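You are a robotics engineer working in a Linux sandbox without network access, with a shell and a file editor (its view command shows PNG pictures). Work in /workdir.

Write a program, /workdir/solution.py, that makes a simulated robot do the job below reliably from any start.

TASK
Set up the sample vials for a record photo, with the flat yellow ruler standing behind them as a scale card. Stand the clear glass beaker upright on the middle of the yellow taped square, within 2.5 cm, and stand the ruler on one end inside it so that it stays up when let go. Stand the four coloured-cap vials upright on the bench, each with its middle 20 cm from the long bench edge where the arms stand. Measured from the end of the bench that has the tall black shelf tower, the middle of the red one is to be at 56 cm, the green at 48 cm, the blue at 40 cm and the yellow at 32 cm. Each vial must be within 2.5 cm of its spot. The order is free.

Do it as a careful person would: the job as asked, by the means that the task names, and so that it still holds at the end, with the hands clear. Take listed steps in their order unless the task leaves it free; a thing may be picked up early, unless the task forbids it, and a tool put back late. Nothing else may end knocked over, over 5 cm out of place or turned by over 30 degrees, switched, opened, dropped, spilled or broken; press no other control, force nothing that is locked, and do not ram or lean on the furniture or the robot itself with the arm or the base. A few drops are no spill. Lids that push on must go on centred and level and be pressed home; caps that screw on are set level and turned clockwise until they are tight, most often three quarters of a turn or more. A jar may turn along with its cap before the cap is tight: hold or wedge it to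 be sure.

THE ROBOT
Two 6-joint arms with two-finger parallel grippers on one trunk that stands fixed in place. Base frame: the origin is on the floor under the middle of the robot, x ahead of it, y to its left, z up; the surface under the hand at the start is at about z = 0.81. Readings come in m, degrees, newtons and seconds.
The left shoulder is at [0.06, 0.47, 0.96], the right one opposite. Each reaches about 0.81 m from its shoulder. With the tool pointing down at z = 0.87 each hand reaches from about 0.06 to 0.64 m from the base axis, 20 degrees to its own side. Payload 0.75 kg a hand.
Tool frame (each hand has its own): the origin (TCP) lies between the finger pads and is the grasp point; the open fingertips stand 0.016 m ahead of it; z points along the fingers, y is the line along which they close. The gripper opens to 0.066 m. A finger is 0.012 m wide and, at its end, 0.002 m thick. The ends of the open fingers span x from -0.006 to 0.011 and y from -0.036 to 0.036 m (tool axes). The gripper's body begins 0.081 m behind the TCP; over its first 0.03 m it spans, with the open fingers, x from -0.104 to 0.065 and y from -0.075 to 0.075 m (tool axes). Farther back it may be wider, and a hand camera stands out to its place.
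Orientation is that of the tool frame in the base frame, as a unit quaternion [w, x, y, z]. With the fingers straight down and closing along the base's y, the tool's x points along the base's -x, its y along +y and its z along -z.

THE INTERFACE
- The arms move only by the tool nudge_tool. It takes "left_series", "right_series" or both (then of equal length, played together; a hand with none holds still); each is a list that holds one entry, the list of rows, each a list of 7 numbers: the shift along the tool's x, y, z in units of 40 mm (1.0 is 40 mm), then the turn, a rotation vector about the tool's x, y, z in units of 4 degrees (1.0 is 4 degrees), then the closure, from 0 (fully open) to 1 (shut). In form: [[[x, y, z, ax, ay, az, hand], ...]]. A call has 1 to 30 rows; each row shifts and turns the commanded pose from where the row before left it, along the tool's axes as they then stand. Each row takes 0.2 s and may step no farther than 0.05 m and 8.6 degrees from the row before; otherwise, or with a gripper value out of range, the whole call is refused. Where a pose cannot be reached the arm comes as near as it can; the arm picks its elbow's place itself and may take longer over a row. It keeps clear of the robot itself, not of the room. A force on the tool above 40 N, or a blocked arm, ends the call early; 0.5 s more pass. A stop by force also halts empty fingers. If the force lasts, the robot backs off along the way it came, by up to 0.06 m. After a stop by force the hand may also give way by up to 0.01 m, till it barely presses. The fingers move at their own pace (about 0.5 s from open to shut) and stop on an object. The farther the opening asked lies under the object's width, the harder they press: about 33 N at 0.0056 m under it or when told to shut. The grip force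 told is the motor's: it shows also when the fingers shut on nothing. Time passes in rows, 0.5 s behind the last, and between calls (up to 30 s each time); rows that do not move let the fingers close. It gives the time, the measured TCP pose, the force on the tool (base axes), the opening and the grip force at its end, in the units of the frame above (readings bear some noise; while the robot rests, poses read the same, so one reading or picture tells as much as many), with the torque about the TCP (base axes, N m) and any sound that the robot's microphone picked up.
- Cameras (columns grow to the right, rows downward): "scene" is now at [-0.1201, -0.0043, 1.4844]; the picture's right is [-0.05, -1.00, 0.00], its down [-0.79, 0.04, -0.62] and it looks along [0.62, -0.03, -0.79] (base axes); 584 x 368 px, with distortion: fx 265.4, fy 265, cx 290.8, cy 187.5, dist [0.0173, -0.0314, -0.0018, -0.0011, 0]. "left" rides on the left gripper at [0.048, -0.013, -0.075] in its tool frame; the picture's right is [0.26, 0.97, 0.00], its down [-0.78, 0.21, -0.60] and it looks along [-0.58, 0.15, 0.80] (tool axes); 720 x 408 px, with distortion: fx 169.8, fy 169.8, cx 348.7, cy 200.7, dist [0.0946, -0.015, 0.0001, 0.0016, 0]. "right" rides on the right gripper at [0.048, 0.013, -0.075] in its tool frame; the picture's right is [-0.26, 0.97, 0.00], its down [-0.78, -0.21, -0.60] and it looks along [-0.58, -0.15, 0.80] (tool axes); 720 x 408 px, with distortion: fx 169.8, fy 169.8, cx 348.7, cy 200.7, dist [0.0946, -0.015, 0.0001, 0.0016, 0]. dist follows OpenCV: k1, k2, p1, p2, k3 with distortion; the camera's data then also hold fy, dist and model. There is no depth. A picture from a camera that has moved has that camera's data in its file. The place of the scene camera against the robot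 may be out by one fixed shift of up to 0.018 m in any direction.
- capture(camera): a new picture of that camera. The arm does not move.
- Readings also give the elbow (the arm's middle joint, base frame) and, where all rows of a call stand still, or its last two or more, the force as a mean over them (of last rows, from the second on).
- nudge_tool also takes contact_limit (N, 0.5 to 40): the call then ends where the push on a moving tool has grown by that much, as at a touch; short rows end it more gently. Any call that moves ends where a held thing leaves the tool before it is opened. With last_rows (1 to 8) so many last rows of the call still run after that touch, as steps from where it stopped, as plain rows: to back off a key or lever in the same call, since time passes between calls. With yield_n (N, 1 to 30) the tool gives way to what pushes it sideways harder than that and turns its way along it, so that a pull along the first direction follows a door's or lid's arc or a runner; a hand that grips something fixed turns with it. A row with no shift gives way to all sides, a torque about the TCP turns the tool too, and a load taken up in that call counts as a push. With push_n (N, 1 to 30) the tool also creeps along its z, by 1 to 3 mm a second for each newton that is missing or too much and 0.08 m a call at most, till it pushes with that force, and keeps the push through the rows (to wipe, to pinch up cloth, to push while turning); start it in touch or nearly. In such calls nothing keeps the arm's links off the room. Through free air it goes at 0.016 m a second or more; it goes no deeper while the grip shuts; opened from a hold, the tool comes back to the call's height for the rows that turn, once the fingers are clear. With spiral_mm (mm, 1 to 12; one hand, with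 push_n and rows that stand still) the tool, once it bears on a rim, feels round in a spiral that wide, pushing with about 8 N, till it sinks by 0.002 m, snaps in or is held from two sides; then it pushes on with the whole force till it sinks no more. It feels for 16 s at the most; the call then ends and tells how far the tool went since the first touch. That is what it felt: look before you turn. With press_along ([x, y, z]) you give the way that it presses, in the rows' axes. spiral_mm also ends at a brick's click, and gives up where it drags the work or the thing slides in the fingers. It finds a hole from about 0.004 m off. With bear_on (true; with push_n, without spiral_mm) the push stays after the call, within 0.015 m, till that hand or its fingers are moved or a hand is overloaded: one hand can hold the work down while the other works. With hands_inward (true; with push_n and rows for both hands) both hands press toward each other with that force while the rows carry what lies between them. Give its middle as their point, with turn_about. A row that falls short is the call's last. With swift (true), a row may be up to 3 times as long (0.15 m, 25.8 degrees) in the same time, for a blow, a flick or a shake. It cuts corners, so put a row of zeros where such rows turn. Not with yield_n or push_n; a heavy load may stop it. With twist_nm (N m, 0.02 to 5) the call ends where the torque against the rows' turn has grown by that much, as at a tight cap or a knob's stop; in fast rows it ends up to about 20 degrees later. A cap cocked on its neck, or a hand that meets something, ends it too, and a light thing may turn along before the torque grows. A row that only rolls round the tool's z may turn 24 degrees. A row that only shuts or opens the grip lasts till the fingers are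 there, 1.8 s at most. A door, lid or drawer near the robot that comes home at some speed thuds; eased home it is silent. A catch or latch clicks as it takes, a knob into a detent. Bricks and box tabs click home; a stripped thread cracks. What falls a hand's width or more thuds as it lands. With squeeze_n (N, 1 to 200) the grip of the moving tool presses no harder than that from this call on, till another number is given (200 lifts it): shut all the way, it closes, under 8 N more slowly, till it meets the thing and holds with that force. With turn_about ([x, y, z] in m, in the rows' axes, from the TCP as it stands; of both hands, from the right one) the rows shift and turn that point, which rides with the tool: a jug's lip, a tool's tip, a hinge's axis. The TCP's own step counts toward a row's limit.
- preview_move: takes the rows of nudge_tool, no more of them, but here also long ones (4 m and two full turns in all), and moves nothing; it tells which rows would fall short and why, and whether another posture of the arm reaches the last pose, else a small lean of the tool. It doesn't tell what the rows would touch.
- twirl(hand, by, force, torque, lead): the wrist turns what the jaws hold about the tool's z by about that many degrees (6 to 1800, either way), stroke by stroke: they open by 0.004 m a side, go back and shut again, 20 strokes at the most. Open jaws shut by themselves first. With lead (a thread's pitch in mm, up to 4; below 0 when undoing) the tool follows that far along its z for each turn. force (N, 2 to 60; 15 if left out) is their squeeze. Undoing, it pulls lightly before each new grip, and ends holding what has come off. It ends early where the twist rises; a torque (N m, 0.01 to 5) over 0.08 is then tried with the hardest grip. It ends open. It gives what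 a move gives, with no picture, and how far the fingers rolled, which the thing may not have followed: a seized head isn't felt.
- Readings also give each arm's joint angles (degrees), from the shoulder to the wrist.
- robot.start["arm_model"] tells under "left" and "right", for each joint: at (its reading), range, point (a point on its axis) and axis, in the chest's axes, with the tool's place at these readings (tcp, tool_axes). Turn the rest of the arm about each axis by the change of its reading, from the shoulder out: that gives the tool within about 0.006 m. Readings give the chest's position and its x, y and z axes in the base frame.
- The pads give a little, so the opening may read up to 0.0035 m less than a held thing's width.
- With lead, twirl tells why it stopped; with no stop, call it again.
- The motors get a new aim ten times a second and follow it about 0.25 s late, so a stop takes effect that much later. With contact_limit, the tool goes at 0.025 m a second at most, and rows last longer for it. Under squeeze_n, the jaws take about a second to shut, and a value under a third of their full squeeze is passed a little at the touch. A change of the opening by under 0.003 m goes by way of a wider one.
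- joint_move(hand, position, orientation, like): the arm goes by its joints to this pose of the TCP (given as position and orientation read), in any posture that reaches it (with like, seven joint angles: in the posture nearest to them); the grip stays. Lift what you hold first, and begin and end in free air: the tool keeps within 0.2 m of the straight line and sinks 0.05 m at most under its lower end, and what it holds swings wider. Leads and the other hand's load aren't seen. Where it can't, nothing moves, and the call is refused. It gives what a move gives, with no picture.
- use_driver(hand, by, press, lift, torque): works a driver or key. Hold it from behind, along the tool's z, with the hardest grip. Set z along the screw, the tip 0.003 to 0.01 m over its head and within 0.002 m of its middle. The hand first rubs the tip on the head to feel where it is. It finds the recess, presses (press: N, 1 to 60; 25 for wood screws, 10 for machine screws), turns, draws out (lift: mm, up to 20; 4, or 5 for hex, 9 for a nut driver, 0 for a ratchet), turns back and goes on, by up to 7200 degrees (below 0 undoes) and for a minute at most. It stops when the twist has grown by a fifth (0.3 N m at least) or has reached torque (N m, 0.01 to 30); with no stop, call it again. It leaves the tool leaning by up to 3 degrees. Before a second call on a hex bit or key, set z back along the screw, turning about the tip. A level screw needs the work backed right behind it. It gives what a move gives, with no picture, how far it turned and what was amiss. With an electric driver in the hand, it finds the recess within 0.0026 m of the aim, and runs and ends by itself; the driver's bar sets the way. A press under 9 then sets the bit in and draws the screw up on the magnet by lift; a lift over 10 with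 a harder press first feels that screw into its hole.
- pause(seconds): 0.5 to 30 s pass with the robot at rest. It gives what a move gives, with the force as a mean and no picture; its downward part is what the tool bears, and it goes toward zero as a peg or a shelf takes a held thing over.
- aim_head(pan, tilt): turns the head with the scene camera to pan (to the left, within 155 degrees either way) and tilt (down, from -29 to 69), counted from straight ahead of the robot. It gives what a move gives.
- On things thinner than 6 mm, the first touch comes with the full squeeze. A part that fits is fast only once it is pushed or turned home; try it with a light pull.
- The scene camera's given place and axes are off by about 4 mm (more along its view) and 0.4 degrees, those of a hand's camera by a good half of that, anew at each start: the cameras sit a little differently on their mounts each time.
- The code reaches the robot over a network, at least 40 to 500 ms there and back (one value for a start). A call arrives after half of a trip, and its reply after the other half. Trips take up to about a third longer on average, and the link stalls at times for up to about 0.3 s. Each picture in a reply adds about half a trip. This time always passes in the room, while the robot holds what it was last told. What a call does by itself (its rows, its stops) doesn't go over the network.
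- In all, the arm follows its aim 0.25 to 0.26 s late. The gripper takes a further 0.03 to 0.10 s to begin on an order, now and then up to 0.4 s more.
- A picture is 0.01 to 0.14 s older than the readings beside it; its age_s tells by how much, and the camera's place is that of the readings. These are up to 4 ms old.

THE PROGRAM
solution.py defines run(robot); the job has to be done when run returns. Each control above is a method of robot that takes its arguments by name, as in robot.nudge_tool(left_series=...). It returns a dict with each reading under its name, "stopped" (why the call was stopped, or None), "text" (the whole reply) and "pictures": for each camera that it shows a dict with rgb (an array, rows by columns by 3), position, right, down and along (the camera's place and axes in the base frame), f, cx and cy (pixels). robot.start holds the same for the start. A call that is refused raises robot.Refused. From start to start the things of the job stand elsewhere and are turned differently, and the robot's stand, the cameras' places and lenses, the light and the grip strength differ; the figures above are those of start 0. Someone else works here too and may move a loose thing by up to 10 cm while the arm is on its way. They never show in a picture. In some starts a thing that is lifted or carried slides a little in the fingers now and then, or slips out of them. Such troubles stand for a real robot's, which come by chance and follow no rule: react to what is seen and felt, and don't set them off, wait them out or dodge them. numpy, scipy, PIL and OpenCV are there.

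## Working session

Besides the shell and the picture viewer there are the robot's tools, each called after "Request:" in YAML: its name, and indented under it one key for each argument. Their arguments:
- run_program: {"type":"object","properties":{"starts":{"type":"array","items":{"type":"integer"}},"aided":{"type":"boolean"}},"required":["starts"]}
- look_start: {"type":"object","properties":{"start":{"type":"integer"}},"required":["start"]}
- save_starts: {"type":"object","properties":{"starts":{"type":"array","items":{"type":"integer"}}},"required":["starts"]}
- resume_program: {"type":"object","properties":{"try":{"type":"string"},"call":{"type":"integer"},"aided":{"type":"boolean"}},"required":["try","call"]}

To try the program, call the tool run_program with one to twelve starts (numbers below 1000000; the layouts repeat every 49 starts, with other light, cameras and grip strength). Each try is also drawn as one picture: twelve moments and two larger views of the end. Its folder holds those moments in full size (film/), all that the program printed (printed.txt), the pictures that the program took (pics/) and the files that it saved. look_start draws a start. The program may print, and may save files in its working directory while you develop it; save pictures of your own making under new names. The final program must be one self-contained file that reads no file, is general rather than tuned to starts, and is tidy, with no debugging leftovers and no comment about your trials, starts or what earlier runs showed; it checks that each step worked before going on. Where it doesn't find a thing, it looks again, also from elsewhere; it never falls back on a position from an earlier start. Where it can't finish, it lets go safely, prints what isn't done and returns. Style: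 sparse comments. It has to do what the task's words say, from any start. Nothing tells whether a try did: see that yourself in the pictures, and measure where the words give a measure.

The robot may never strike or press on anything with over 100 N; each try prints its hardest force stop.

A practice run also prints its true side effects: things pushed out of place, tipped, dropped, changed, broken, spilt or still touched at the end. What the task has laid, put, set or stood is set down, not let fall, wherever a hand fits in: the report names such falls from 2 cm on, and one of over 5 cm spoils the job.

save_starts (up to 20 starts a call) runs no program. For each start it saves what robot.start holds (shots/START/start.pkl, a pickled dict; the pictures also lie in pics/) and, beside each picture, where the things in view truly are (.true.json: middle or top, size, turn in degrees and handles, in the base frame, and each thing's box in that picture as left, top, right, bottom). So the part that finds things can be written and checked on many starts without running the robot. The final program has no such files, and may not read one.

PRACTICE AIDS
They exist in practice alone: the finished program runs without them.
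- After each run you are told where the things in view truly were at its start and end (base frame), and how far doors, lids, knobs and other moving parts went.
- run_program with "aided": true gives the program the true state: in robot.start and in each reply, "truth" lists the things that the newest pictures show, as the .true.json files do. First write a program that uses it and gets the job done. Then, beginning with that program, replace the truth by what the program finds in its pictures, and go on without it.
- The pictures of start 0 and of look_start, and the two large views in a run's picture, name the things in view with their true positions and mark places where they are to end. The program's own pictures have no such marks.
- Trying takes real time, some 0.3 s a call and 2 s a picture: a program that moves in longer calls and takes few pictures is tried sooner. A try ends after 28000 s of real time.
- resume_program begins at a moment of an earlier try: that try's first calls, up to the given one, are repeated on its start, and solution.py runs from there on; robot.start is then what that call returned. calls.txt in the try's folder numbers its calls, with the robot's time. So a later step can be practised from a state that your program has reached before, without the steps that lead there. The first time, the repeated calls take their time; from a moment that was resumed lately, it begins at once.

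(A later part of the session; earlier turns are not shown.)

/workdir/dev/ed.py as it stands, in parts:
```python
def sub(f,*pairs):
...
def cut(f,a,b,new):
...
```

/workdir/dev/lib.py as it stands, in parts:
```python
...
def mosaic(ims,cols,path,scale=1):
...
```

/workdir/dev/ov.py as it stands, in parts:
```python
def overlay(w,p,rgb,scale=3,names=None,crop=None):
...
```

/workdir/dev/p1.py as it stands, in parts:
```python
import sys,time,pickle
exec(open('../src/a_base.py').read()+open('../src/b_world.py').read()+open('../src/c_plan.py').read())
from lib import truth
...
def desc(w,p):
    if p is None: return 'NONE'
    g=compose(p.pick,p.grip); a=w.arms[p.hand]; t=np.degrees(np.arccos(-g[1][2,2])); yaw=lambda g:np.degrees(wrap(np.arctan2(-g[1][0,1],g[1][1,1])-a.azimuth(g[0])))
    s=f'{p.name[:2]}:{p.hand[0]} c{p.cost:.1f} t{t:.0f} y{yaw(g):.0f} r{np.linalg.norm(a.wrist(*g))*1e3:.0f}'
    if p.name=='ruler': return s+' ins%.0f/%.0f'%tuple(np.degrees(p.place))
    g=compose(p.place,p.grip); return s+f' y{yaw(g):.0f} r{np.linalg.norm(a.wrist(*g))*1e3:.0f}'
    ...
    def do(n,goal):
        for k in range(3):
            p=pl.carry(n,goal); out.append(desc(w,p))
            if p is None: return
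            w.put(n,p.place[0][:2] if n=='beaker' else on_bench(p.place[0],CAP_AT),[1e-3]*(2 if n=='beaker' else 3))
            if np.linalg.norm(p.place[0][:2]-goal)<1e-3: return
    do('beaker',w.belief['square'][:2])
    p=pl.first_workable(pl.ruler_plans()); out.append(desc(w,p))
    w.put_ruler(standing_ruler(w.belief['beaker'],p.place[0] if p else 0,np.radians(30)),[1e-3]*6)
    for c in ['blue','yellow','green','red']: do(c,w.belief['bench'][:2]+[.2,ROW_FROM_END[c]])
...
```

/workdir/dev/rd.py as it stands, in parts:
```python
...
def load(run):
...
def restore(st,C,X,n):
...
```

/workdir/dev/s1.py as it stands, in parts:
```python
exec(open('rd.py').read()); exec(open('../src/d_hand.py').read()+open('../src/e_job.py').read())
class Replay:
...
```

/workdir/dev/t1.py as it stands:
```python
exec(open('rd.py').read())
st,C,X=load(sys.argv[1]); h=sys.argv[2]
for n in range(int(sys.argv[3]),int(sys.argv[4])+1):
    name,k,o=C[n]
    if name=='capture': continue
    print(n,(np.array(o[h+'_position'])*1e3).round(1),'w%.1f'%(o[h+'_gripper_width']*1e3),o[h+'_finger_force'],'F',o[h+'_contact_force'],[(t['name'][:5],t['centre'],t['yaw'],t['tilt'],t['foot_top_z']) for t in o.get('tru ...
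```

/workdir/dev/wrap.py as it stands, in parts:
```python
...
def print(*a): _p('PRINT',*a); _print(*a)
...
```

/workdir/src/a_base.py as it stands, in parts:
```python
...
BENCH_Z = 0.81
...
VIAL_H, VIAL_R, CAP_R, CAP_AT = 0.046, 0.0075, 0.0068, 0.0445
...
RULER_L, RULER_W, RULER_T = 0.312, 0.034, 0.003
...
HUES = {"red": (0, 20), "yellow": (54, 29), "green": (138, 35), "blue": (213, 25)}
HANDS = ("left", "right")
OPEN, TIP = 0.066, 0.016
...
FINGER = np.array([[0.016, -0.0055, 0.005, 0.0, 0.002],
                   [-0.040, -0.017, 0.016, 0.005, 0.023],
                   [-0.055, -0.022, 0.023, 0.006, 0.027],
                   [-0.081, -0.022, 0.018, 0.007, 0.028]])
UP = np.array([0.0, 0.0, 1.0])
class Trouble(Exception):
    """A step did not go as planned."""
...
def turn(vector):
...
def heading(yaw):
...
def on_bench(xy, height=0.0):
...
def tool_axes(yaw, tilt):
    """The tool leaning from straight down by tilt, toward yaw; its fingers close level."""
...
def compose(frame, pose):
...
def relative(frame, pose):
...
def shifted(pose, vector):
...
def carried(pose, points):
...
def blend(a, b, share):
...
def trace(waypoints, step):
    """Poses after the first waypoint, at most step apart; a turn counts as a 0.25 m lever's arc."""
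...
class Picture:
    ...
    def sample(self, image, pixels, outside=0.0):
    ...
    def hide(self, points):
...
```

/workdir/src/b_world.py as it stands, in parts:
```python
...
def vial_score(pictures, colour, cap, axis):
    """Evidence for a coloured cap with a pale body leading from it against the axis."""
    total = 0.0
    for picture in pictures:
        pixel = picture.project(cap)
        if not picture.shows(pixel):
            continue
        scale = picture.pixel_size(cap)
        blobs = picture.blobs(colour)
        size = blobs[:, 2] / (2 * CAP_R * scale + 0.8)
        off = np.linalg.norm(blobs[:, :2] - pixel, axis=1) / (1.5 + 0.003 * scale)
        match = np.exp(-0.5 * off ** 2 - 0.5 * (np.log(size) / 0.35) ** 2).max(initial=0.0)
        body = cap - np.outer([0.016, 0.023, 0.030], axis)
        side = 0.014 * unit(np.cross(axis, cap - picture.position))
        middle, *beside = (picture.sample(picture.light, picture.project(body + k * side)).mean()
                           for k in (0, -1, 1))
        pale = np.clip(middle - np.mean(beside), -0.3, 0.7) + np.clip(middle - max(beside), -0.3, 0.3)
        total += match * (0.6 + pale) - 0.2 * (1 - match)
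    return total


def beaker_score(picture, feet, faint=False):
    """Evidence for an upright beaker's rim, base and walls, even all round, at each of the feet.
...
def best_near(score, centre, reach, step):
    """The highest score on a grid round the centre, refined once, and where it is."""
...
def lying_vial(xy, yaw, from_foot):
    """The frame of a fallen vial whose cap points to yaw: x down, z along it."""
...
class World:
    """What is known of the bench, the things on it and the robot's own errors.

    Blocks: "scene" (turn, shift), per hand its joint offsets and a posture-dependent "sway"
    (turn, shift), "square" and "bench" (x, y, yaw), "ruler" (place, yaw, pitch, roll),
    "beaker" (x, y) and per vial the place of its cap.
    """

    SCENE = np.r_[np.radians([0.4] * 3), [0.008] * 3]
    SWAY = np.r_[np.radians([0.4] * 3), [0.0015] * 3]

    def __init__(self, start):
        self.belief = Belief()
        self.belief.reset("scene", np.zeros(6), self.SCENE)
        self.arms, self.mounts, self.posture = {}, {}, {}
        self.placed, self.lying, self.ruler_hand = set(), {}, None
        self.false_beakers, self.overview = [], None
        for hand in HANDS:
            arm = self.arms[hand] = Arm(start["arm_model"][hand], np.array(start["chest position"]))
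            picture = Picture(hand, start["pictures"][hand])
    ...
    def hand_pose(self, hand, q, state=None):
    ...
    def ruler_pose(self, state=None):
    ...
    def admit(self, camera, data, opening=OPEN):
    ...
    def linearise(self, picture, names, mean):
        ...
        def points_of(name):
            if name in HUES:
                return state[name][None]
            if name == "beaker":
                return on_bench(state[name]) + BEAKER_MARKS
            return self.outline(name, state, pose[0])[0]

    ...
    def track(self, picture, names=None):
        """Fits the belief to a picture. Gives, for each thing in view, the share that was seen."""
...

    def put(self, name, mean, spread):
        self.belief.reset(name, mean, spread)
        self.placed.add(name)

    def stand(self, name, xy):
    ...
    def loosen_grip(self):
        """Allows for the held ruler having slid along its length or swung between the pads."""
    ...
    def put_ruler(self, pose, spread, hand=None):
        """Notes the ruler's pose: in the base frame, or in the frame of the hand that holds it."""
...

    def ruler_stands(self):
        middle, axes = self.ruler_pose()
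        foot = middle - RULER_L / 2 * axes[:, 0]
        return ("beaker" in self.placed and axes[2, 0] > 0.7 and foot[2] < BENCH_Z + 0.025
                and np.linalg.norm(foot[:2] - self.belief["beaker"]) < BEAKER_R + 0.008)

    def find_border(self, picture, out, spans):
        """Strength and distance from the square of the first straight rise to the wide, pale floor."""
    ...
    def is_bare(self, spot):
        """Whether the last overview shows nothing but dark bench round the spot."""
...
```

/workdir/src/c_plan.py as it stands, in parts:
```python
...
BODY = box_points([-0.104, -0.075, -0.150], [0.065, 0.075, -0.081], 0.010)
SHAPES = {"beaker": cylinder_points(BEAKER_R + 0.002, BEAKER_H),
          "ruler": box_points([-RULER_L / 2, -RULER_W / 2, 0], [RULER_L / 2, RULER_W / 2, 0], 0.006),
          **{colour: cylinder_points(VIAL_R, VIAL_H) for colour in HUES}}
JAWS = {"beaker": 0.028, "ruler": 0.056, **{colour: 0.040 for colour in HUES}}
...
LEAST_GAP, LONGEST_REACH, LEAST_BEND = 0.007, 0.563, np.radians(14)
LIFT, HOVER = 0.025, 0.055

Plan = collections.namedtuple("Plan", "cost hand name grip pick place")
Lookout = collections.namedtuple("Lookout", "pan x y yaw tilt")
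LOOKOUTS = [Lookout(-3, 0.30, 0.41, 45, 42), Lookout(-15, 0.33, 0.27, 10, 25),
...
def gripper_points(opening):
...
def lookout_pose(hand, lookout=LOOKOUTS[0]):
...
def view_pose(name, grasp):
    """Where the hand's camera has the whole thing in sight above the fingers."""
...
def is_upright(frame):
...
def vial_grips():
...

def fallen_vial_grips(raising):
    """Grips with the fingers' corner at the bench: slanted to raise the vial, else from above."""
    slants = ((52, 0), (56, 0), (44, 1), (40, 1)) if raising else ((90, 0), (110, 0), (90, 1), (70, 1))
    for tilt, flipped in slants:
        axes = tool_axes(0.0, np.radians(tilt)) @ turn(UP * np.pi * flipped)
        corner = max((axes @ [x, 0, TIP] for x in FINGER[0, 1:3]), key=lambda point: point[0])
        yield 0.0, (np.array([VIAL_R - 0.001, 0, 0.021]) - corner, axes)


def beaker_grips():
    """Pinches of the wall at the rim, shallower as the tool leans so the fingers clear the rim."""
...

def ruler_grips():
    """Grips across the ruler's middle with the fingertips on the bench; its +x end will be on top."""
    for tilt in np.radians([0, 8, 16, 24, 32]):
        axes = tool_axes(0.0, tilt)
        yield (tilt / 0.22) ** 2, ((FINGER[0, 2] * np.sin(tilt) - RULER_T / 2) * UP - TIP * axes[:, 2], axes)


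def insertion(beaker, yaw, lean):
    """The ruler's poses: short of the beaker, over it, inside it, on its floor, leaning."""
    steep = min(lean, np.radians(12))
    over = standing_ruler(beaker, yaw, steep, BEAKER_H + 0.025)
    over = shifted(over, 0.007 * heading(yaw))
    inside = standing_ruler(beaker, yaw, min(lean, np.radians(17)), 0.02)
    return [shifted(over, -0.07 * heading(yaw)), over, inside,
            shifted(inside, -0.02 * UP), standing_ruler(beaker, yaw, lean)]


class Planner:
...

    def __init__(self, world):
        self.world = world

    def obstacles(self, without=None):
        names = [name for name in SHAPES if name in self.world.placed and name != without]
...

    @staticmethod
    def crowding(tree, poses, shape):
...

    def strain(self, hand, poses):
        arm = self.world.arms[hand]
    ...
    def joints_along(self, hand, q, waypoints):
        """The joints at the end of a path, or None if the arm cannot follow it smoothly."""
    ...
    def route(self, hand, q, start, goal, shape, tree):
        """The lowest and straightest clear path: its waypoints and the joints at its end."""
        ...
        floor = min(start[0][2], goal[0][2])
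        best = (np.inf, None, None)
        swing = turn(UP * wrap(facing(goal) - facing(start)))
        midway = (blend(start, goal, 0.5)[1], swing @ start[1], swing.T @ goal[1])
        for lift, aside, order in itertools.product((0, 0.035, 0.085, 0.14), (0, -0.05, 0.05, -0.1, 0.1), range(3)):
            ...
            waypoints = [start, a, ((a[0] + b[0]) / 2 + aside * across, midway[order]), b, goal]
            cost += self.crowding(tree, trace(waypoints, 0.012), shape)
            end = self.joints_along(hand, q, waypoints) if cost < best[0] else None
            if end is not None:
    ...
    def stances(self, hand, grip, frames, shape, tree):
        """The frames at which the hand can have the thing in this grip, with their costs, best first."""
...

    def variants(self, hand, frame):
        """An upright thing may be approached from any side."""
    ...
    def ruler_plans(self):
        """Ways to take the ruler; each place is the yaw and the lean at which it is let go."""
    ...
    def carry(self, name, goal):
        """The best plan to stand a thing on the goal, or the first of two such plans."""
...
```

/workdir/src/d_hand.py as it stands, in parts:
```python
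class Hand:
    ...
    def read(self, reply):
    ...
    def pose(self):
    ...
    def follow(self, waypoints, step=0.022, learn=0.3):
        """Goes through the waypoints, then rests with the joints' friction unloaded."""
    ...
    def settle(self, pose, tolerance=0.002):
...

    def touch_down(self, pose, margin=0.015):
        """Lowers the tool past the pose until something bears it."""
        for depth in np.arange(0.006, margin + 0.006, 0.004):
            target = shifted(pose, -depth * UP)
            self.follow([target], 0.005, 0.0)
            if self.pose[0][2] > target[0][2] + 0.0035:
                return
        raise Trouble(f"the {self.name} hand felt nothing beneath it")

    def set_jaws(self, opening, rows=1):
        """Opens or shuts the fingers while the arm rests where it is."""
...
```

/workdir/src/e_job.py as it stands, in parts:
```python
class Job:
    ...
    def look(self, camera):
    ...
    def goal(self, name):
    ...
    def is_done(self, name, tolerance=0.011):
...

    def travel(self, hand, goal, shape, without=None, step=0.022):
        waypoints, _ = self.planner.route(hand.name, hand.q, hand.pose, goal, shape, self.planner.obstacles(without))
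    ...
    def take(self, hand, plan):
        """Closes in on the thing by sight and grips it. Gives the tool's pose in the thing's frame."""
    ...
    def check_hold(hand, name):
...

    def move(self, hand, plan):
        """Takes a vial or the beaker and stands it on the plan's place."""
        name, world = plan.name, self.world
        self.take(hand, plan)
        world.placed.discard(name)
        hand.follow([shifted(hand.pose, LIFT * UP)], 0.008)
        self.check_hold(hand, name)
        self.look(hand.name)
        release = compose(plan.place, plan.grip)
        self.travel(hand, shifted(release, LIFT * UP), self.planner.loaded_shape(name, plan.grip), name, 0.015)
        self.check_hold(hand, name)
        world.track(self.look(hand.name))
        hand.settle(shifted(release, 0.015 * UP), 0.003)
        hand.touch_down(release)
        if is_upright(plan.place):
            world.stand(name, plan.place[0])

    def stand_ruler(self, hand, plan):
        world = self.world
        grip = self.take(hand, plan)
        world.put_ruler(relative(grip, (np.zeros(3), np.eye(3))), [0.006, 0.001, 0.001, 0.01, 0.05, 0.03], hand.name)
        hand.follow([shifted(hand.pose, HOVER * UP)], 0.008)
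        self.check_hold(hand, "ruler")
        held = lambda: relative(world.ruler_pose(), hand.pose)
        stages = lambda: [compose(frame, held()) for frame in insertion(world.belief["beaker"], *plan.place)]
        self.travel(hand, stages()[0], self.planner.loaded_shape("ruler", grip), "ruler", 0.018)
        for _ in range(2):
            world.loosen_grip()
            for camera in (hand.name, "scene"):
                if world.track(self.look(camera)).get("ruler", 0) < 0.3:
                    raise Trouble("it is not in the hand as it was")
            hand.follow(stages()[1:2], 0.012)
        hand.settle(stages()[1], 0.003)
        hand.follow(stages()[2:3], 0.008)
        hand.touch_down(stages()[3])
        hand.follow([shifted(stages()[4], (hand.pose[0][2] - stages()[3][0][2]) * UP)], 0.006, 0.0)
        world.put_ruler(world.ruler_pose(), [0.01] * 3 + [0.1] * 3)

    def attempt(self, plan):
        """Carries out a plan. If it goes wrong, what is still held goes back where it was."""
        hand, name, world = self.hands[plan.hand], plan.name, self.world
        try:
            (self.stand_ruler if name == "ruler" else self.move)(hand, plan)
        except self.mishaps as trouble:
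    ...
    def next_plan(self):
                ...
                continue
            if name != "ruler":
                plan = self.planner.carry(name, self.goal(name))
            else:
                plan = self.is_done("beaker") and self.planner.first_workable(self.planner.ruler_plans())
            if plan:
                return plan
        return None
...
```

View /workdir/view/a.png

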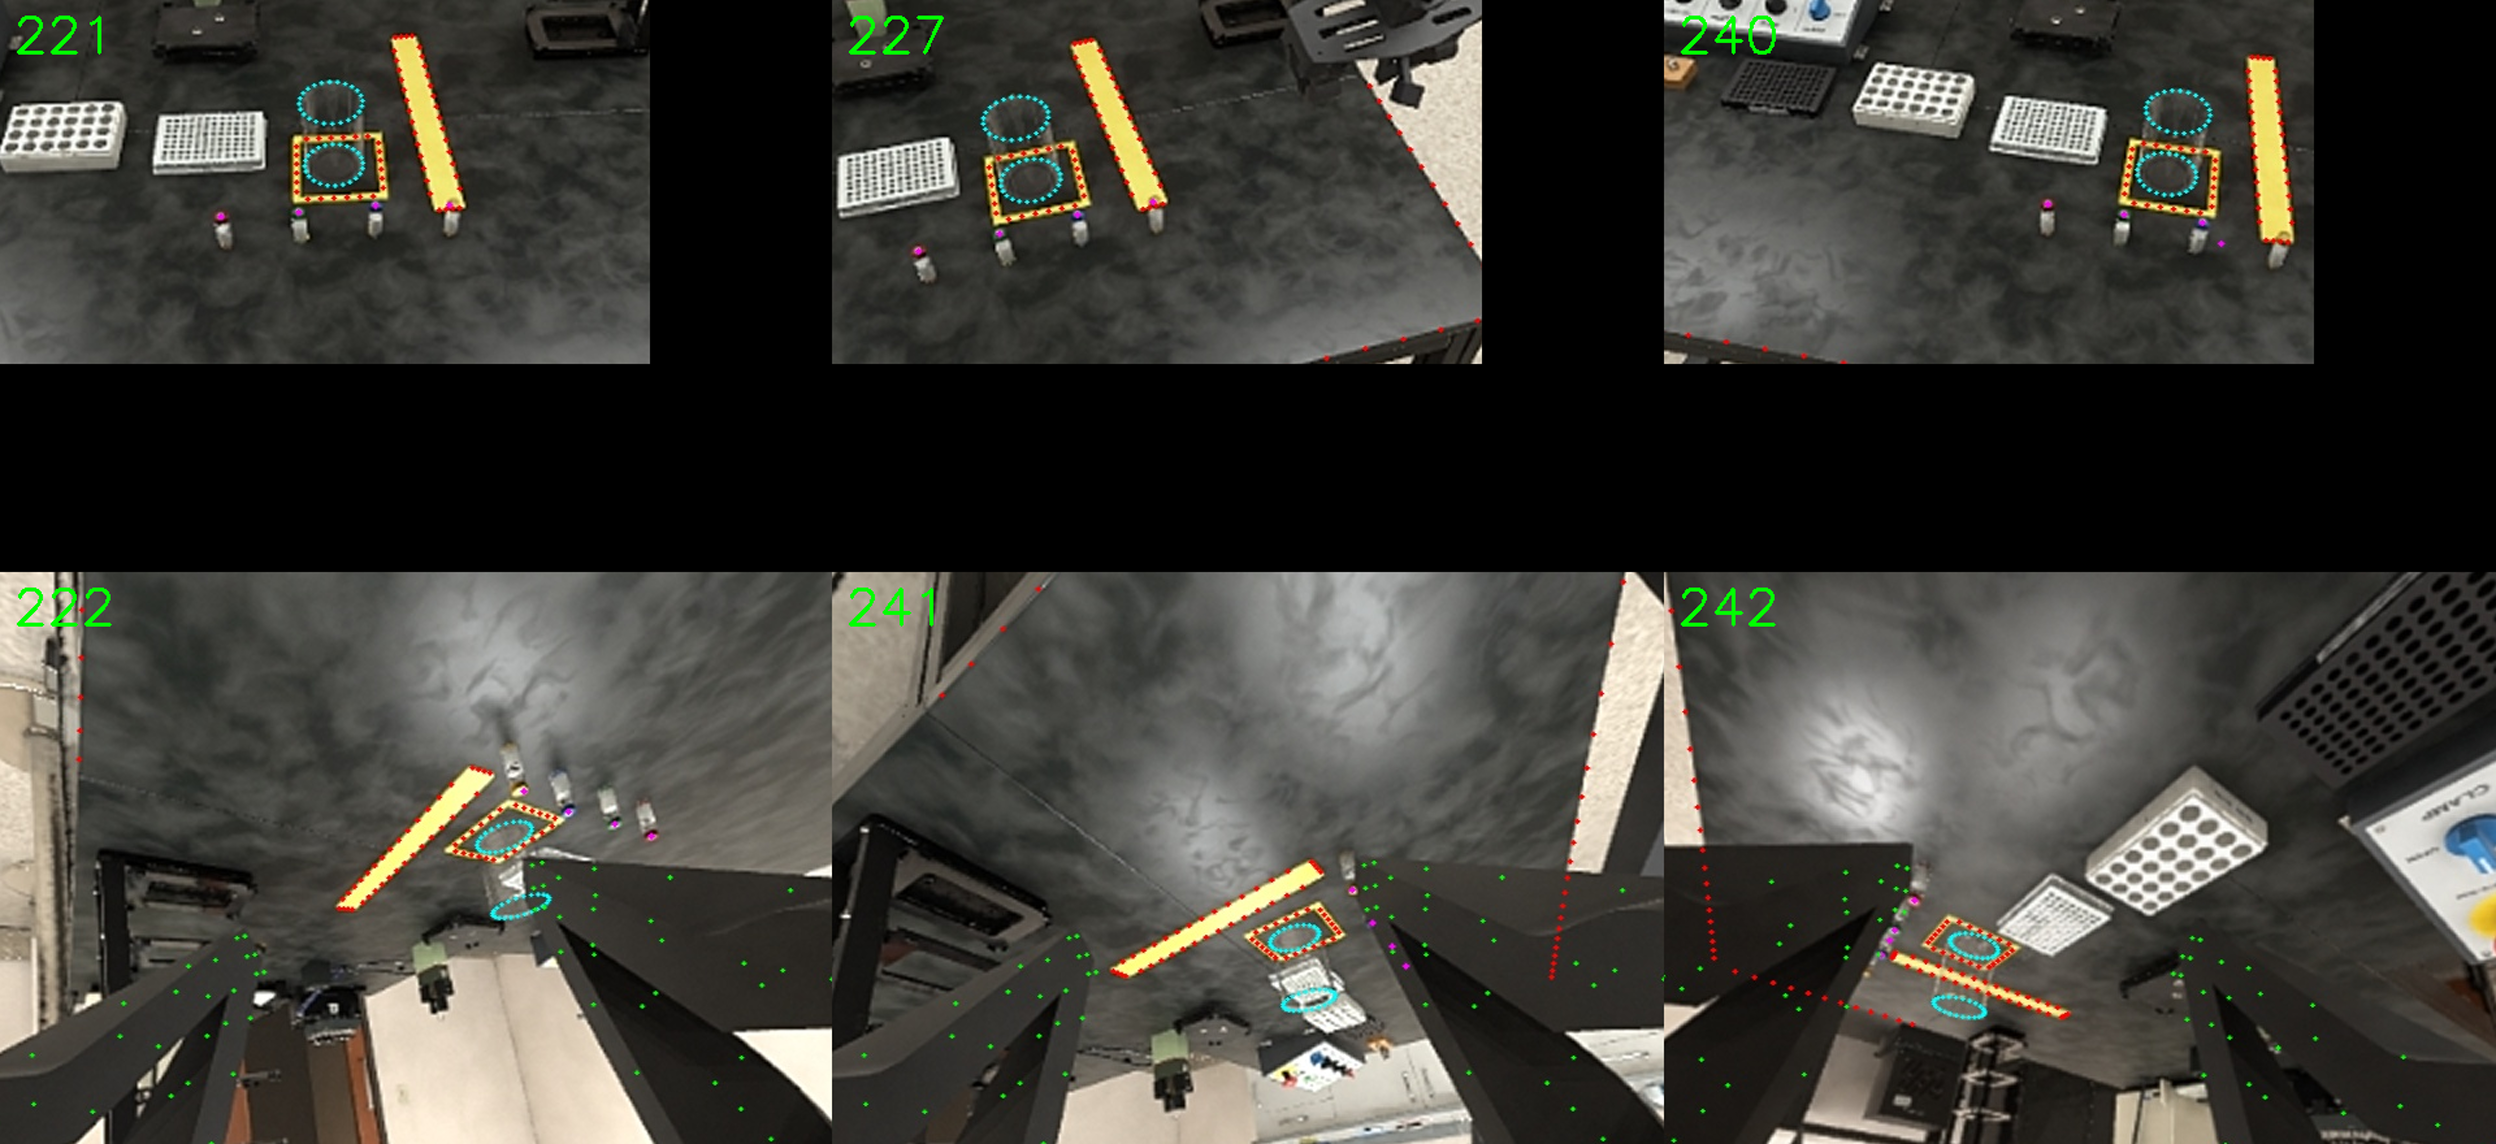

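```bash
cd /workdir/dev; python3 t1.py 014_start19 left 30 42 "lab beaker" | cut -c1-170; cat > t6.py <<'E'
exec(open('rd.py').read()); import glob
ims=[]
for run in ['014_start9','014_start10','014_start14','014_start15','014_start17','014_start18','014_start19']:
    st,C,X=load(run)
    for n in X:
        if 'world' in X[n] and C[n][1].get('camera')=='scene' and pickle.loads(X[n]['world'])['ruler_hand']:
            w,p=restore(st,C,X,n); w.track(p); b=on_bench(w.belief['beaker'])
            h=w.ruler_hand; P=w.hand_pose(h,w.posture[h])
            s0=best_near(lambda f:beaker_score(p,f),b,[.006,.006,0],.002)
            p.hide(carried(P,BODY)); p.hide(carried(P,gripper_points(.034)[:-len(BODY)])); p.hide(carried(w.ruler_pose(),SHAPES['ruler'])); p.cache.clear()
            s=best_near(lambda f:beaker_score(p,f),b,[.006,.006,0],.002)
            o=[best_near(lambda f:beaker_score(p,f),b+d*heading(a),[.006,.006,0],.002)[0] for a in np.arange(8)*.785 for d in (.03,.06)]
            print(run,n,'%.2f %.2f'%(s0[0],s[0]),(s[1]-b)*1e3,'others max %.2f'%max(o))
            if len(ims)<8: ims.append(overlay(w,p,p.rgb,3,['beaker'],(b+.05*UP,(390,390))))
mosaic(ims,4,'a.png',1)
E
python3 t6.py
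```

```text
30 [ 300.1  410.6 1070.4] w66.1 0.1 F [0.4, 0.6, 0.3] [('lab b', [0.54, 0.056, 0.857], 173.0, 0, [0.81, 0.905])]
31 [ 300.1  410.6 1070.4] w66.1 0.1 F [1.7, 0.3, -0.1] [('lab b', [0.54, 0.056, 0.857], 173.0, 0, [0.81, 0.905])]
35 [482.3 119.3 990.1] w66.1 0.0 F [7.1, -7.6, 2.2] [('lab b', [0.54, 0.056, 0.857], 173.0, 0, [0.81, 0.905])]
37 [482.6 119.7 990.2] w27.9 0.1 F [-3.1, 5.3, -2.6] [('lab b', [0.54, 0.056, 0.857], 173.0, 0, [0.81, 0.905])]
38 [550.5  82.1 958.9] w27.9 0.1 F [5.0, -5.4, -0.7] [('lab b', [0.468, 0.087, 0.857], 173.0, 0, [0.81, 0.905])]
40 [550.5  82.4 959.1] w27.9 0.0 F [-6.0, 4.9, -3.9] [('lab b', [0.468, 0.087, 0.857], 173.0, 0, [0.81, 0.905])]
41 [ 551.4   82.  1013.7] w27.9 0.0 F [12.0, -10.6, 3.4] [('lab b', [0.468, 0.087, 0.857], 173.0, 0, [0.81, 0.905])]
42 [ 300.1  412.2 1064.6] w27.9 0.1 F [5.1, 0.9, -4.6] [('lab b', [0.468, 0.087, 0.857], 173.0, 0, [0.81, 0.905])]
014_start9 47 0.29 0.30 [-2.   0.7  0. ] others max 0.21
014_start9 50 0.36 0.37 [-7.3  2.   0. ] others max 0.31
014_start10 48 0.21 0.20 [-4.7  2.7  0. ] others max 0.18
014_start10 51 0.16 0.15 [-4.  2.  0.] others max 0.06
014_start14 113 0.25 0.24 [-8.  -0.7  0. ] others max 0.23
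014_start14 116 0.33 0.33 [-4.   1.3  0. ] others max 0.27
014_start15 49 0.17 0.22 [-8.  0.  0.] others max 0.21
014_start15 52 0.30 0.26 [-5.3 -1.3  0. ] others max 0.18
014_start17 50 0.30 0.27 [-7.3 -2.7  0. ] others max 0.18
014_start17 53 0.37 0.30 [-7.3  0.   0. ] others max 0.23
014_start18 49 0.19 0.16 [-4.7  6.7  0. ] others max 0.16
014_start18 52 0.16 0.22 [-7.3  6.7  0. ] others max 0.17
014_start19 87 0.17 0.33 [-6.   2.7  0. ] others max 0.26
014_start19 90 0.30 0.33 [-8.  -1.3  0. ] others max 0.24
```

View /workdir/view/a.png

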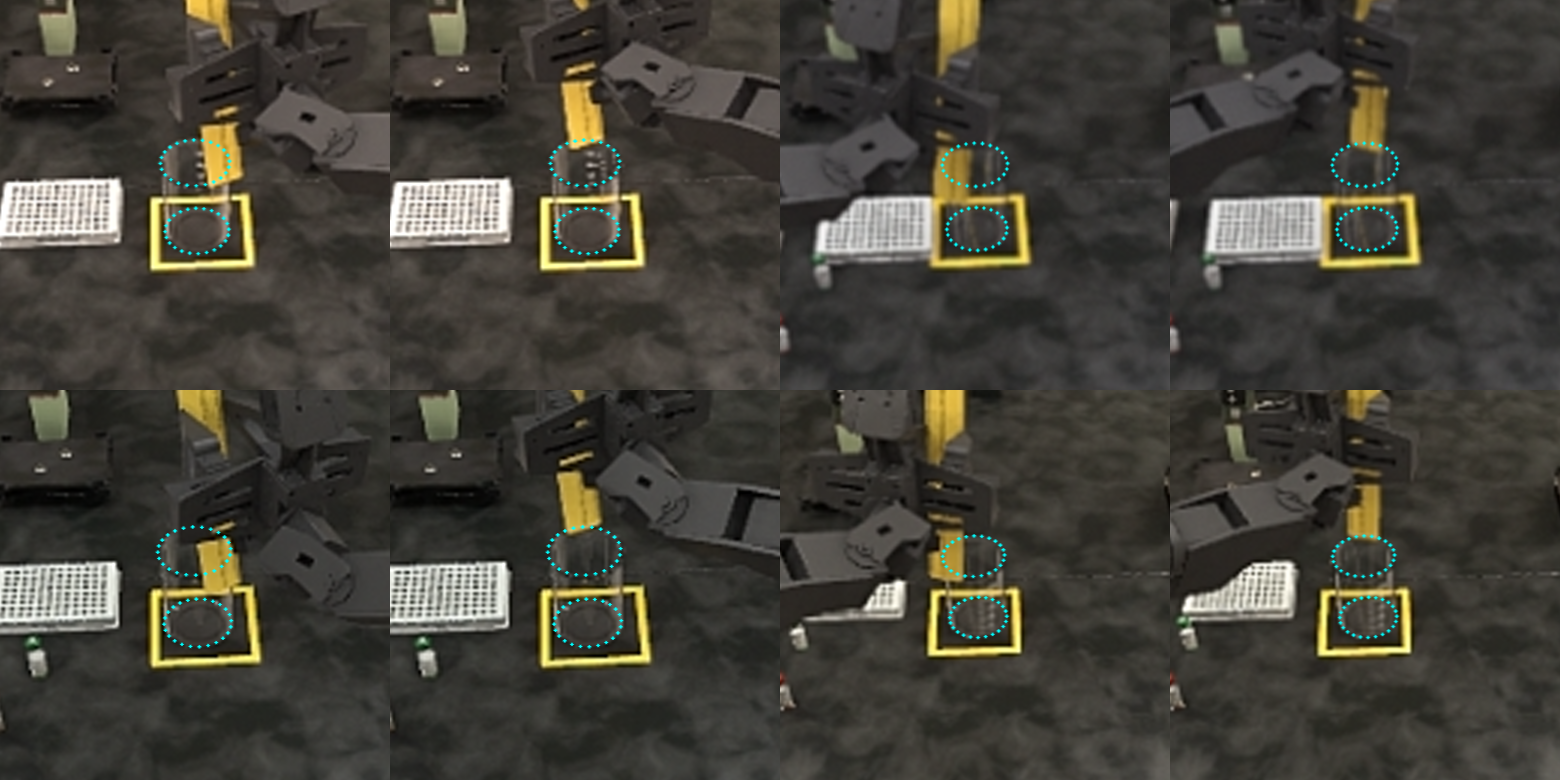

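```bash
cd /workdir/dev; cat > t6.py <<'E'
exec(open('rd.py').read()); import glob
for run in ['014_start9','014_start10','014_start14','014_start15','014_start17','014_start18','014_start19']:
    st,C,X=load(run); looks=[n for n in X if 'world' in X[n]]
    sc=[n for n in looks if C[n][1].get('camera')=='scene']
    n=[n for n in sc if pickle.loads(X[n]['world'])['ruler_hand']]; n0,n=n[0],n[1]
    w,p=restore(st,C,X,n); b=on_bench(w.belief['beaker']); other='left' if w.ruler_hand=='right' else 'right'
    def S(m):
        p=w.admit(C[m][1]['camera'],C[m][2]['pictures'][C[m][1]['camera']],X[m]['opening'])
        return [best_near(lambda f:beaker_score(p,f,faint),b,[.004,.004,0],.002)[0] for faint in (True,False)]
    last=max(m for m in sc if m<n0); o=lambda m:m+(1 if other=='right' else 2)
    print(run,'scene: empty %.2f %.2f | survey %.2f %.2f | held %.2f %.2f'%(*S(7),*S(last),*S(n)),'  hand: empty %.2f %.2f | survey %.2f %.2f'%(*S(o(7)),*S(o(last))))
E
python3 t6.py
```

```text
014_start9 scene: empty 0.01 -0.08 | survey 0.33 0.38 | held 0.30 0.36   hand: empty -0.09 -0.13 | survey 0.08 0.14
014_start10 scene: empty 0.05 -0.07 | survey 0.21 0.16 | held 0.20 0.16   hand: empty -0.10 -0.15 | survey 0.04 0.09
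014_start14 scene: empty -0.02 -0.13 | survey 0.32 0.34 | held 0.29 0.33   hand: empty -0.12 -0.16 | survey 0.21 0.24
014_start15 scene: empty -0.03 -0.13 | survey 0.30 0.30 | held 0.27 0.30   hand: empty -0.08 -0.11 | survey -0.01 -0.00
014_start17 scene: empty 0.01 -0.09 | survey 0.37 0.36 | held 0.36 0.36   hand: empty -0.09 -0.08 | survey -0.00 0.07
014_start18 scene: empty 0.00 -0.07 | survey 0.20 0.17 | held 0.17 0.15   hand: empty -0.11 -0.13 | survey 0.03 0.07
014_start19 scene: empty -0.02 -0.13 | survey 0.25 0.34 | held 0.22 0.30   hand: empty -0.01 0.04 | survey 0.01 0.04
```

```bash
cd /workdir/dev; python3 - <<'E'
from ed import *
# --- perception
sub('b_world.py','''        total += match * (0.6 + pale) - 0.2 * (1 - match)
''','''        merged = axis[2] * (picture.sample(picture.vivid[colour], pixel) > 0.12)
        total += match * (0.6 + pale) - 0.2 * (1 - match) * (1 - merged)
''','''    def put(self, name, mean, spread):''','''    def beaker_stayed(self, scene):
        """Whether the beaker's outline shows about as well as it did in the last overview."""
        now, before = (best_near(lambda feet: beaker_score(picture, feet), on_bench(self.belief["beaker"]),
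                                 [0.004, 0.004, 0], 0.002)[0] for picture in (scene, self.overview))
        return now > 0.35 * before

    def put(self, name, mean, spread):''',
'''    def ruler_stands(self):
        middle, axes = self.ruler_pose()
        foot = middle - RULER_L / 2 * axes[:, 0]
        return ("beaker" in self.placed and axes[2, 0] > 0.7 and foot[2] < BENCH_Z + 0.025
''','''    def ruler_stands(self):
        if not {"ruler", "beaker"} <= self.placed:
            return False
        middle, axes = self.ruler_pose()
        foot = middle - RULER_L / 2 * axes[:, 0]
        return (axes[2, 0] > 0.7 and foot[2] < BENCH_Z + 0.025
''')
# --- planner
sub('c_plan.py','''Plan = collections.namedtuple("Plan", "cost hand name grip pick place")
''','''Plan = collections.namedtuple("Plan", "cost hand name grip pick place slant", defaults=[None])
''','''def fallen_vial_grips(raising):
    """Grips with the fingers' corner at the bench: slanted to raise the vial, else from above."""
    slants = ((52, 0), (56, 0), (44, 1), (40, 1)) if raising else ((90, 0), (110, 0), (90, 1), (70, 1))
    for tilt, flipped in slants:
        axes = tool_axes(0.0, np.radians(tilt)) @ turn(UP * np.pi * flipped)
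        corner = max((axes @ [x, 0, TIP] for x in FINGER[0, 1:3]), key=lambda point: point[0])
        yield 0.0, (np.array([VIAL_R - 0.001, 0, 0.021]) - corner, axes)
''','''def fallen_vial_grips(raising):
    """Grips with the fingers' corner at the bench: slanted to raise the vial, else from above."""
    slants = ((52, 0), (56, 0), (44, 1), (40, 1)) if raising else ((90, 0), (110, 0), (90, 1), (70, 1))
    for (tilt, flipped), roll in itertools.product(slants, (0,) if raising else (0, -0.2, 0.2)):
        axes = tool_axes(0.0, np.radians(tilt)) @ turn(UP * np.pi * flipped)
        corner = max((axes @ [x, 0, TIP] for x in FINGER[0, 1:3]), key=lambda point: point[0])
        place = np.array([VIAL_R - 0.001 - 0.012 * abs(roll), 0, 0.021]) - corner
        yield 15 * abs(roll), compose((np.zeros(3), turn(UP * roll)), (place, axes))
''')
cut('c_plan.py','def ruler_grips','def insertion','''def ruler_grips(raising):
    """Grips across the ruler with the fingertips on the bench; its +x end is the one to be raised.

    Only a steep grip of its middle holds it firmly. The others serve to draw it nearer.
    """
    tilts, places = ([0, 4, 8, 12], [0]) if raising else ([0, 8, 20, 32], [0, -0.05, -0.10])
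    for tilt, along in itertools.product(np.radians(tilts), places):
        axes = tool_axes(0.0, tilt)
        tip = np.array([along, 0, FINGER[0, 2] * np.sin(tilt) - RULER_T / 2])
        yield (tilt / (0.14 if raising else 0.3)) ** 2 - 30 * along, (tip - TIP * axes[:, 2], axes)


''')
cut('c_plan.py','    def obstacles','    @staticmethod','''    def obstacles(self, without=()):
        names = [name for name in SHAPES if name in self.world.placed and name not in without]
        return cKDTree(np.vstack([carried(self.world.frame(name), SHAPES[name]) for name in names] + [-UP]))

    def load(self, name):
        """The things that move when this one is carried."""
        return {name, "ruler"} if name == "beaker" and self.world.ruler_stands() else {name}

''')
sub('c_plan.py','''        best = (np.inf, None, None)
        swing =''','''        best = (np.inf, None, None)
        lowest = lambda poses: min(carried(pose, shape)[:, 2].min() for pose in poses)
        swing =''','''            cost += self.crowding(tree, trace(waypoints, 0.012), shape)
''','''            if lowest(trace(waypoints[1:4], 0.02)) < BENCH_Z + 0.015:
                continue
            cost += self.crowding(tree, trace(waypoints, 0.012), shape)
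''')
cut('c_plan.py','    def variants',None,'''    def variants(self, hand, name, frame):
        """The frames that describe the same resting place."""
        if name == "ruler":
            return [frame, (frame[0], frame[1] @ turn(UP * np.pi))]
        if not is_upright(frame):
            return [frame]
        azimuth = self.world.arms[hand].azimuth(frame[0])
        return [(frame[0], turn(UP * (azimuth + yaw))) for yaw in np.radians(np.arange(-168, 181, 12))]

    def carries(self, name, start, goal):
        """Ways to take a thing from one resting place to another, cheapest first."""
        around, tree, plans = self.obstacles({name}), self.obstacles(self.load(name)), []
        if tree.query(carried(goal, SHAPES[name]))[0].min() < LEAST_GAP:
            return []
        if name in HUES:
            grips = vial_grips() if is_upright(start) else fallen_vial_grips(is_upright(goal))
        else:
            grips = beaker_grips() if name == "beaker" else ruler_grips(False)
        shape = gripper_points(JAWS[name])
        for hand, (cost, grip) in itertools.product(HANDS, grips):
            picks = self.stances(hand, grip, self.variants(hand, name, start), shape, around)
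            places = self.stances(hand, grip, self.variants(hand, name, goal), shape, tree) if picks else []
            for (a, pick), (b, place) in itertools.product(picks[:4], places[:4]):
                ends = compose(pick, grip), compose(place, grip)
                between = 0.2 * self.strain(hand, [blend(*ends, share) for share in (0.25, 0.5, 0.75)])
                if between < np.inf or not is_upright(start):
                    plans.append(Plan(cost + a + b + min(between, 3), hand, name, grip, pick, place))
        return sorted(plans, key=lambda plan: plan.cost)

    def insertions(self, start):
        """Ways to stand the ruler in the beaker; a slant is the yaw and lean at which it is let go."""
        tree, plans, shape = self.obstacles({"ruler"}), [], gripper_points(JAWS["ruler"])
        beaker, back = self.world.belief["beaker"], self.world.belief["bench"][2]
        for hand, (cost, grip) in itertools.product(HANDS, ruler_grips(True)):
            picks, slants = self.stances(hand, grip, self.variants(hand, "ruler", start), shape, tree), []
            for yaw, lean in itertools.product(np.radians(np.arange(-64, 65, 8)), np.radians([26, 21, 16, 11])):
                poses = [compose(frame, grip) for frame in insertion(beaker, back + yaw, lean)]
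                strain = self.strain(hand, poses) if picks else np.inf
                if strain < np.inf:
                    slants.append((strain + self.crowding(tree, poses[-2:], shape) + (yaw / 0.6) ** 2
                                   + ((0.46 - lean) / 0.13) ** 2, (back + yaw, lean)))
            slants = sorted(slant for slant in slants if slant[0] < np.inf)
            plans += [Plan(cost + a + b, hand, "ruler", grip, pick, None, slant)
                      for (a, pick), (b, slant) in itertools.product(picks, slants[:3])]
        return sorted(plans, key=lambda plan: plan.cost)

    @staticmethod
    def loaded_shape(plan):
        """The gripper with the thing in it; a raised ruler may swing between the pads."""
        return np.vstack([gripper_points(0.02)]
                         + [(SHAPES[plan.name] @ turn([0, swing, 0]) - plan.grip[0]) @ plan.grip[1]
                            for swing in ((-0.4, 0, 0.4) if plan.slant else (0,))])

    def workable(self, plan):
        """Whether the arm can follow the plan from its parking place to the release."""
        hand, name, world = plan.hand, plan.name, self.world
        grasp = compose(plan.pick, plan.grip)
        view, lifted = view_pose(name, grasp), shifted(grasp, LIFT * UP)
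        _, q = self.route(hand, world.posture[hand], lookout_pose(hand), view,
                          gripper_points(JAWS[name]), self.obstacles())
        if plan.slant:
            ending = [compose(frame, plan.grip) for frame in insertion(world.belief["beaker"], *plan.slant)]
        else:
            ending = [shifted(compose(plan.place, plan.grip), height * UP) for height in (LIFT, 0, HOVER)]
        if q is not None:
            q = self.joints_along(hand, q, [view, grasp, lifted])
        if q is not None:
            _, q = self.route(hand, q, lifted, ending[0], self.loaded_shape(plan), self.obstacles(self.load(name)))
        return q is not None and self.joints_along(hand, q, ending) is not None

    def first_workable(self, plans):
        return next(filter(self.workable, plans), None)

    def stopovers(self, name, start):
        """Resting places from which a thing may be easier to finish with."""
        world, tree = self.world, self.obstacles({name})
        edge, _, yaw = world.belief["bench"]
        if name == "ruler":
            return [(on_bench([edge + 0.08, y], RULER_T / 2), turn(UP * (yaw + np.pi / 2)))
                    for y in np.arange(-3, 4) * 0.06]
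        spots = [on_bench([edge + depth, y]) for depth in (0.08, 0.14, 0.20, 0.25) for y in np.arange(-4, 5) * 0.07]
        spots = [spot for spot in spots if np.linalg.norm(spot - start[0]) > 0.03 and world.is_bare(spot)
                 and tree.query(spot + SHAPES[name])[0].min() > 0.03]
        if is_upright(start):
            return [(spot, np.eye(3)) for spot in spots]
        middle, frames = on_bench(carried(start, 0.021 * UP)), []
        for spot in [middle] + sorted(spots, key=lambda spot: np.linalg.norm(spot - middle))[:16]:
            inward = world.arms["left" if spot[1] > 0 else "right"].azimuth(spot) + np.pi
            frames += [(spot, np.eye(3))] + [lying_vial(spot, inward + turned, 0.021) for turned in (-0.7, 0, 0.7)]
        return frames

    def plan(self, name, goal):
        """The best plan to stand a thing on the goal, or the first of two that do it by a stopover."""
        def finishes(frame):
            return self.insertions(frame) if name == "ruler" else self.carries(name, frame, (on_bench(goal), np.eye(3)))

        start = self.world.frame(name)
        direct = self.first_workable(finishes(start)[:30])
        if direct and direct.cost < 9:
            return direct
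        relays = []
        for stop in self.stopovers(name, start):
            first = self.carries(name, start, stop)
            second = first and finishes(stop)
            if second:
                relays.append((first[0].cost + second[0].cost + 4, first, second))
        for cost, first, second in sorted(relays, key=lambda relay: relay[0])[:12]:
            if direct and direct.cost < cost:
                break
            plan = self.first_workable(second[:6]) and self.first_workable(first[:6])
            if plan:
                return plan
        return direct
''')
# --- hand
cut('d_hand.py','    def touch_down','    def set_jaws','''    def touch_down(self, pose, margin=0.015):
        """Lowers the tool past the pose until something bears it, or by the margin at most."""
        for depth in np.arange(0.006, margin + 0.006, 0.004):
            target = shifted(pose, -depth * UP)
            self.follow([target], 0.005, 0.0)
            if self.pose[0][2] > target[0][2] + 0.0035:
                return

''')
# --- job
sub('e_job.py','''        if name == "beaker":
            return self.world.belief["square"][:2]''','''        if name not in HUES:
            return self.world.belief["square"][:2]''',
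'def travel(self, hand, goal, shape, without=None, step=0.022):','def travel(self, hand, goal, shape, without=(), step=0.022):',
'''            if name != "ruler":
                plan = self.planner.carry(name, self.goal(name))
            else:
                plan = self.is_done("beaker") and self.planner.first_workable(self.planner.ruler_plans())
            if plan:
''','''            plan = (name != "ruler" or self.is_done("beaker")) and self.planner.plan(name, self.goal(name))
            if plan:
''','(self.stand_ruler if name == "ruler" else self.move)(hand, plan)','(self.stand_ruler if plan.slant else self.move)(hand, plan)')
cut('e_job.py','    def move(','    def attempt','''    def move(self, hand, plan):
        """Takes a thing and sets it down on the plan's place."""
        name, world, load = plan.name, self.world, self.planner.load(plan.name)
        self.take(hand, plan)
        world.placed -= load
        hand.follow([shifted(hand.pose, LIFT * UP)], 0.008)
        self.check_hold(hand, name)
        self.look(hand.name)
        release = compose(plan.place, plan.grip)
        self.travel(hand, shifted(release, LIFT * UP), self.planner.loaded_shape(plan), step=0.015)
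        self.check_hold(hand, name)
        world.track(self.look(hand.name))
        hand.settle(shifted(release, 0.015 * UP), 0.003)
        hand.touch_down(release)
        if "ruler" in load:
            world.put_ruler(compose(plan.place, relative(plan.pick, world.ruler_pose())), World.RULER_LET_GO)
        if name != "ruler" and is_upright(plan.place):
            world.stand(name, plan.place[0])

    def stand_ruler(self, hand, plan):
        """Raises the ruler, lowers it into the beaker by sight and leans it on the rim."""
        world = self.world

        def stage(number):
            frame = insertion(world.belief["beaker"], *plan.slant)[number]
            return compose(frame, relative(world.ruler_pose(), hand.pose))

        grip = self.take(hand, plan)
        world.put_ruler(relative(grip, (np.zeros(3), np.eye(3))), [0.006, 0.001, 0.001, 0.01, 0.05, 0.03], hand.name)
        hand.follow([shifted(hand.pose, LIFT * UP)], 0.008)
        self.check_hold(hand, "ruler")
        self.travel(hand, stage(0), self.planner.loaded_shape(plan), {"ruler"}, 0.018)
        for _ in range(2):
            world.loosen_grip()
            for camera in (hand.name, "scene"):
                picture = self.look(camera)
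                if world.track(picture).get("ruler", 0) < 0.3:
                    raise Trouble("it is not in the hand as it was")
            hand.follow([stage(1)], 0.012)
        if not world.beaker_stayed(picture):
            raise Trouble("the beaker is not where it was")
        hand.settle(stage(1), 0.003)
        hand.follow([stage(2)], 0.008)
        hand.touch_down(stage(3))
        hand.follow([shifted(stage(4), max(hand.pose[0][2] - stage(3)[0][2], -0.005) * UP)], 0.006, 0.0)
        world.put_ruler(world.ruler_pose(), World.RULER_LET_GO)

''')
sub('b_world.py','''    SWAY = np.r_[np.radians([0.4] * 3), [0.0015] * 3]
''','''    SWAY = np.r_[np.radians([0.4] * 3), [0.0015] * 3]
    RULER_LET_GO = [0.01] * 3 + [0.1] * 3
''')
s=open('p1.py').read()
s=s.replace("if p.name=='ruler': return s+' ins%.0f/%.0f'%tuple(np.degrees(p.place))","if p.slant: return s+' ins%.0f/%.0f'%tuple(np.degrees(p.slant))").replace("pl.carry(","pl.plan(").replace("pl.first_workable(pl.ruler_plans())","pl.plan('ruler',None)").replace("p.place[0] if p else 0","p.slant[0] if p and p.slant else 0")
open('p1.py','w').write(s)
for f in('p3.py','x2.py'):
    s=open(f).read().replace('pl.carry(','pl.plan(').replace('planner.carry(','planner.plan('); open(f,'w').write(s)
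E
python3 build.py; (timeout 550 python3 p1.py 0 1 2 3 4 5 6 7 8 9 > /tmp/a.txt &  timeout 550 python3 p1.py 10 11 12 13 14 15 16 17 18 19 > /tmp/b.txt; wait); cat /tmp/a.txt /tmp/b.txt | sed 's/ | bl:.* \([0-9]*s\)/ \1/' ; grep -c NONE /tmp/a.txt /tmp/b.txt
```

```text
built 1618 lines
0 be:r c4.6 t50 y9 r526 y21 r488 | ru:r c2.1 t8 y40 r515 ins8/26 3s
1 be:r c3.9 t50 y33 r442 y21 r521 | ru:l c3.6 t8 y-22 r512 ins-24/21 4s
2 be:l c6.2 t56 y22 r537 y21 r488 | ru:l c1.0 t4 y-33 r431 ins-16/26 2s
3 be:r c9.9 t56 y22 r541 y22 r545 | ru:r c7.7 t12 y42 r534 ins24/21 4s
4 be:r c3.9 t50 y21 r495 y21 r521 | ru:r c2.1 t4 y38 r477 ins24/21 3s
5 be:r c1.4 t35 y9 r507 y9 r494 | be:l c1.5 t35 y9 r494 y9 r509 | ru:l c0.4 t0 y-41 r468 ins-8/26 10s
6 be:r c6.7 t56 y21 r376 y22 r543 | ru:l c1.0 t4 y-36 r464 ins-16/26 2s
7 be:r c3.9 t50 y33 r466 y21 r521 | ru:l c3.1 t8 y-10 r493 ins-24/21 3s
8 be:r c3.9 t50 y33 r453 y21 r521 | ru:l c3.1 t4 y-38 r495 ins-24/21 3s
9 be:r c3.9 t50 y33 r401 y21 r521 | ru:r c2.9 t8 y14 r516 ins24/26 2s
10 be:r c3.9 t50 y33 r455 y21 r521 | ru:l c2.9 t4 y-30 r478 ins-24/21 3s
11 be:r c5.5 t56 y21 r530 y33 r431 | ru:r c0.6 t0 y55 r365 ins0/26 3s
12 be:r c2.5 t43 y9 r514 y21 r472 | be:l c1.5 t35 y9 r494 y9 r509 | ru:l c0.1 t0 y-13 r471 ins-8/26 9s
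13 be:l c3.1 t50 y21 r501 y21 r501 | ru:l c1.0 t4 y-32 r445 ins-16/26 3s
14 be:r c3.9 t50 y33 r448 y21 r521 | ru:l c3.8 t8 y-46 r508 ins-24/21 2s
15 be:l c5.2 t56 y21 r526 y21 r488 | ru:l c1.2 t4 y-33 r505 ins-16/26 3s
16 be:l c4.6 t56 y21 r518 y21 r488 | ru:l c0.9 t4 y-3 r500 ins-16/26 2s
17 be:r c7.3 t56 y21 r509 y22 r543 | ru:l c1.1 t4 y-39 r442 ins-16/26 2s
18 be:r c3.9 t50 y21 r487 y21 r521 | ru:l c2.8 t4 y-24 r470 ins-24/21 3s
19 be:r c6.8 t56 y33 r454 y22 r543 | ru:l c1.5 t4 y-61 r464 ins-16/26 3s
/tmp/a.txt:0
/tmp/b.txt:0
```

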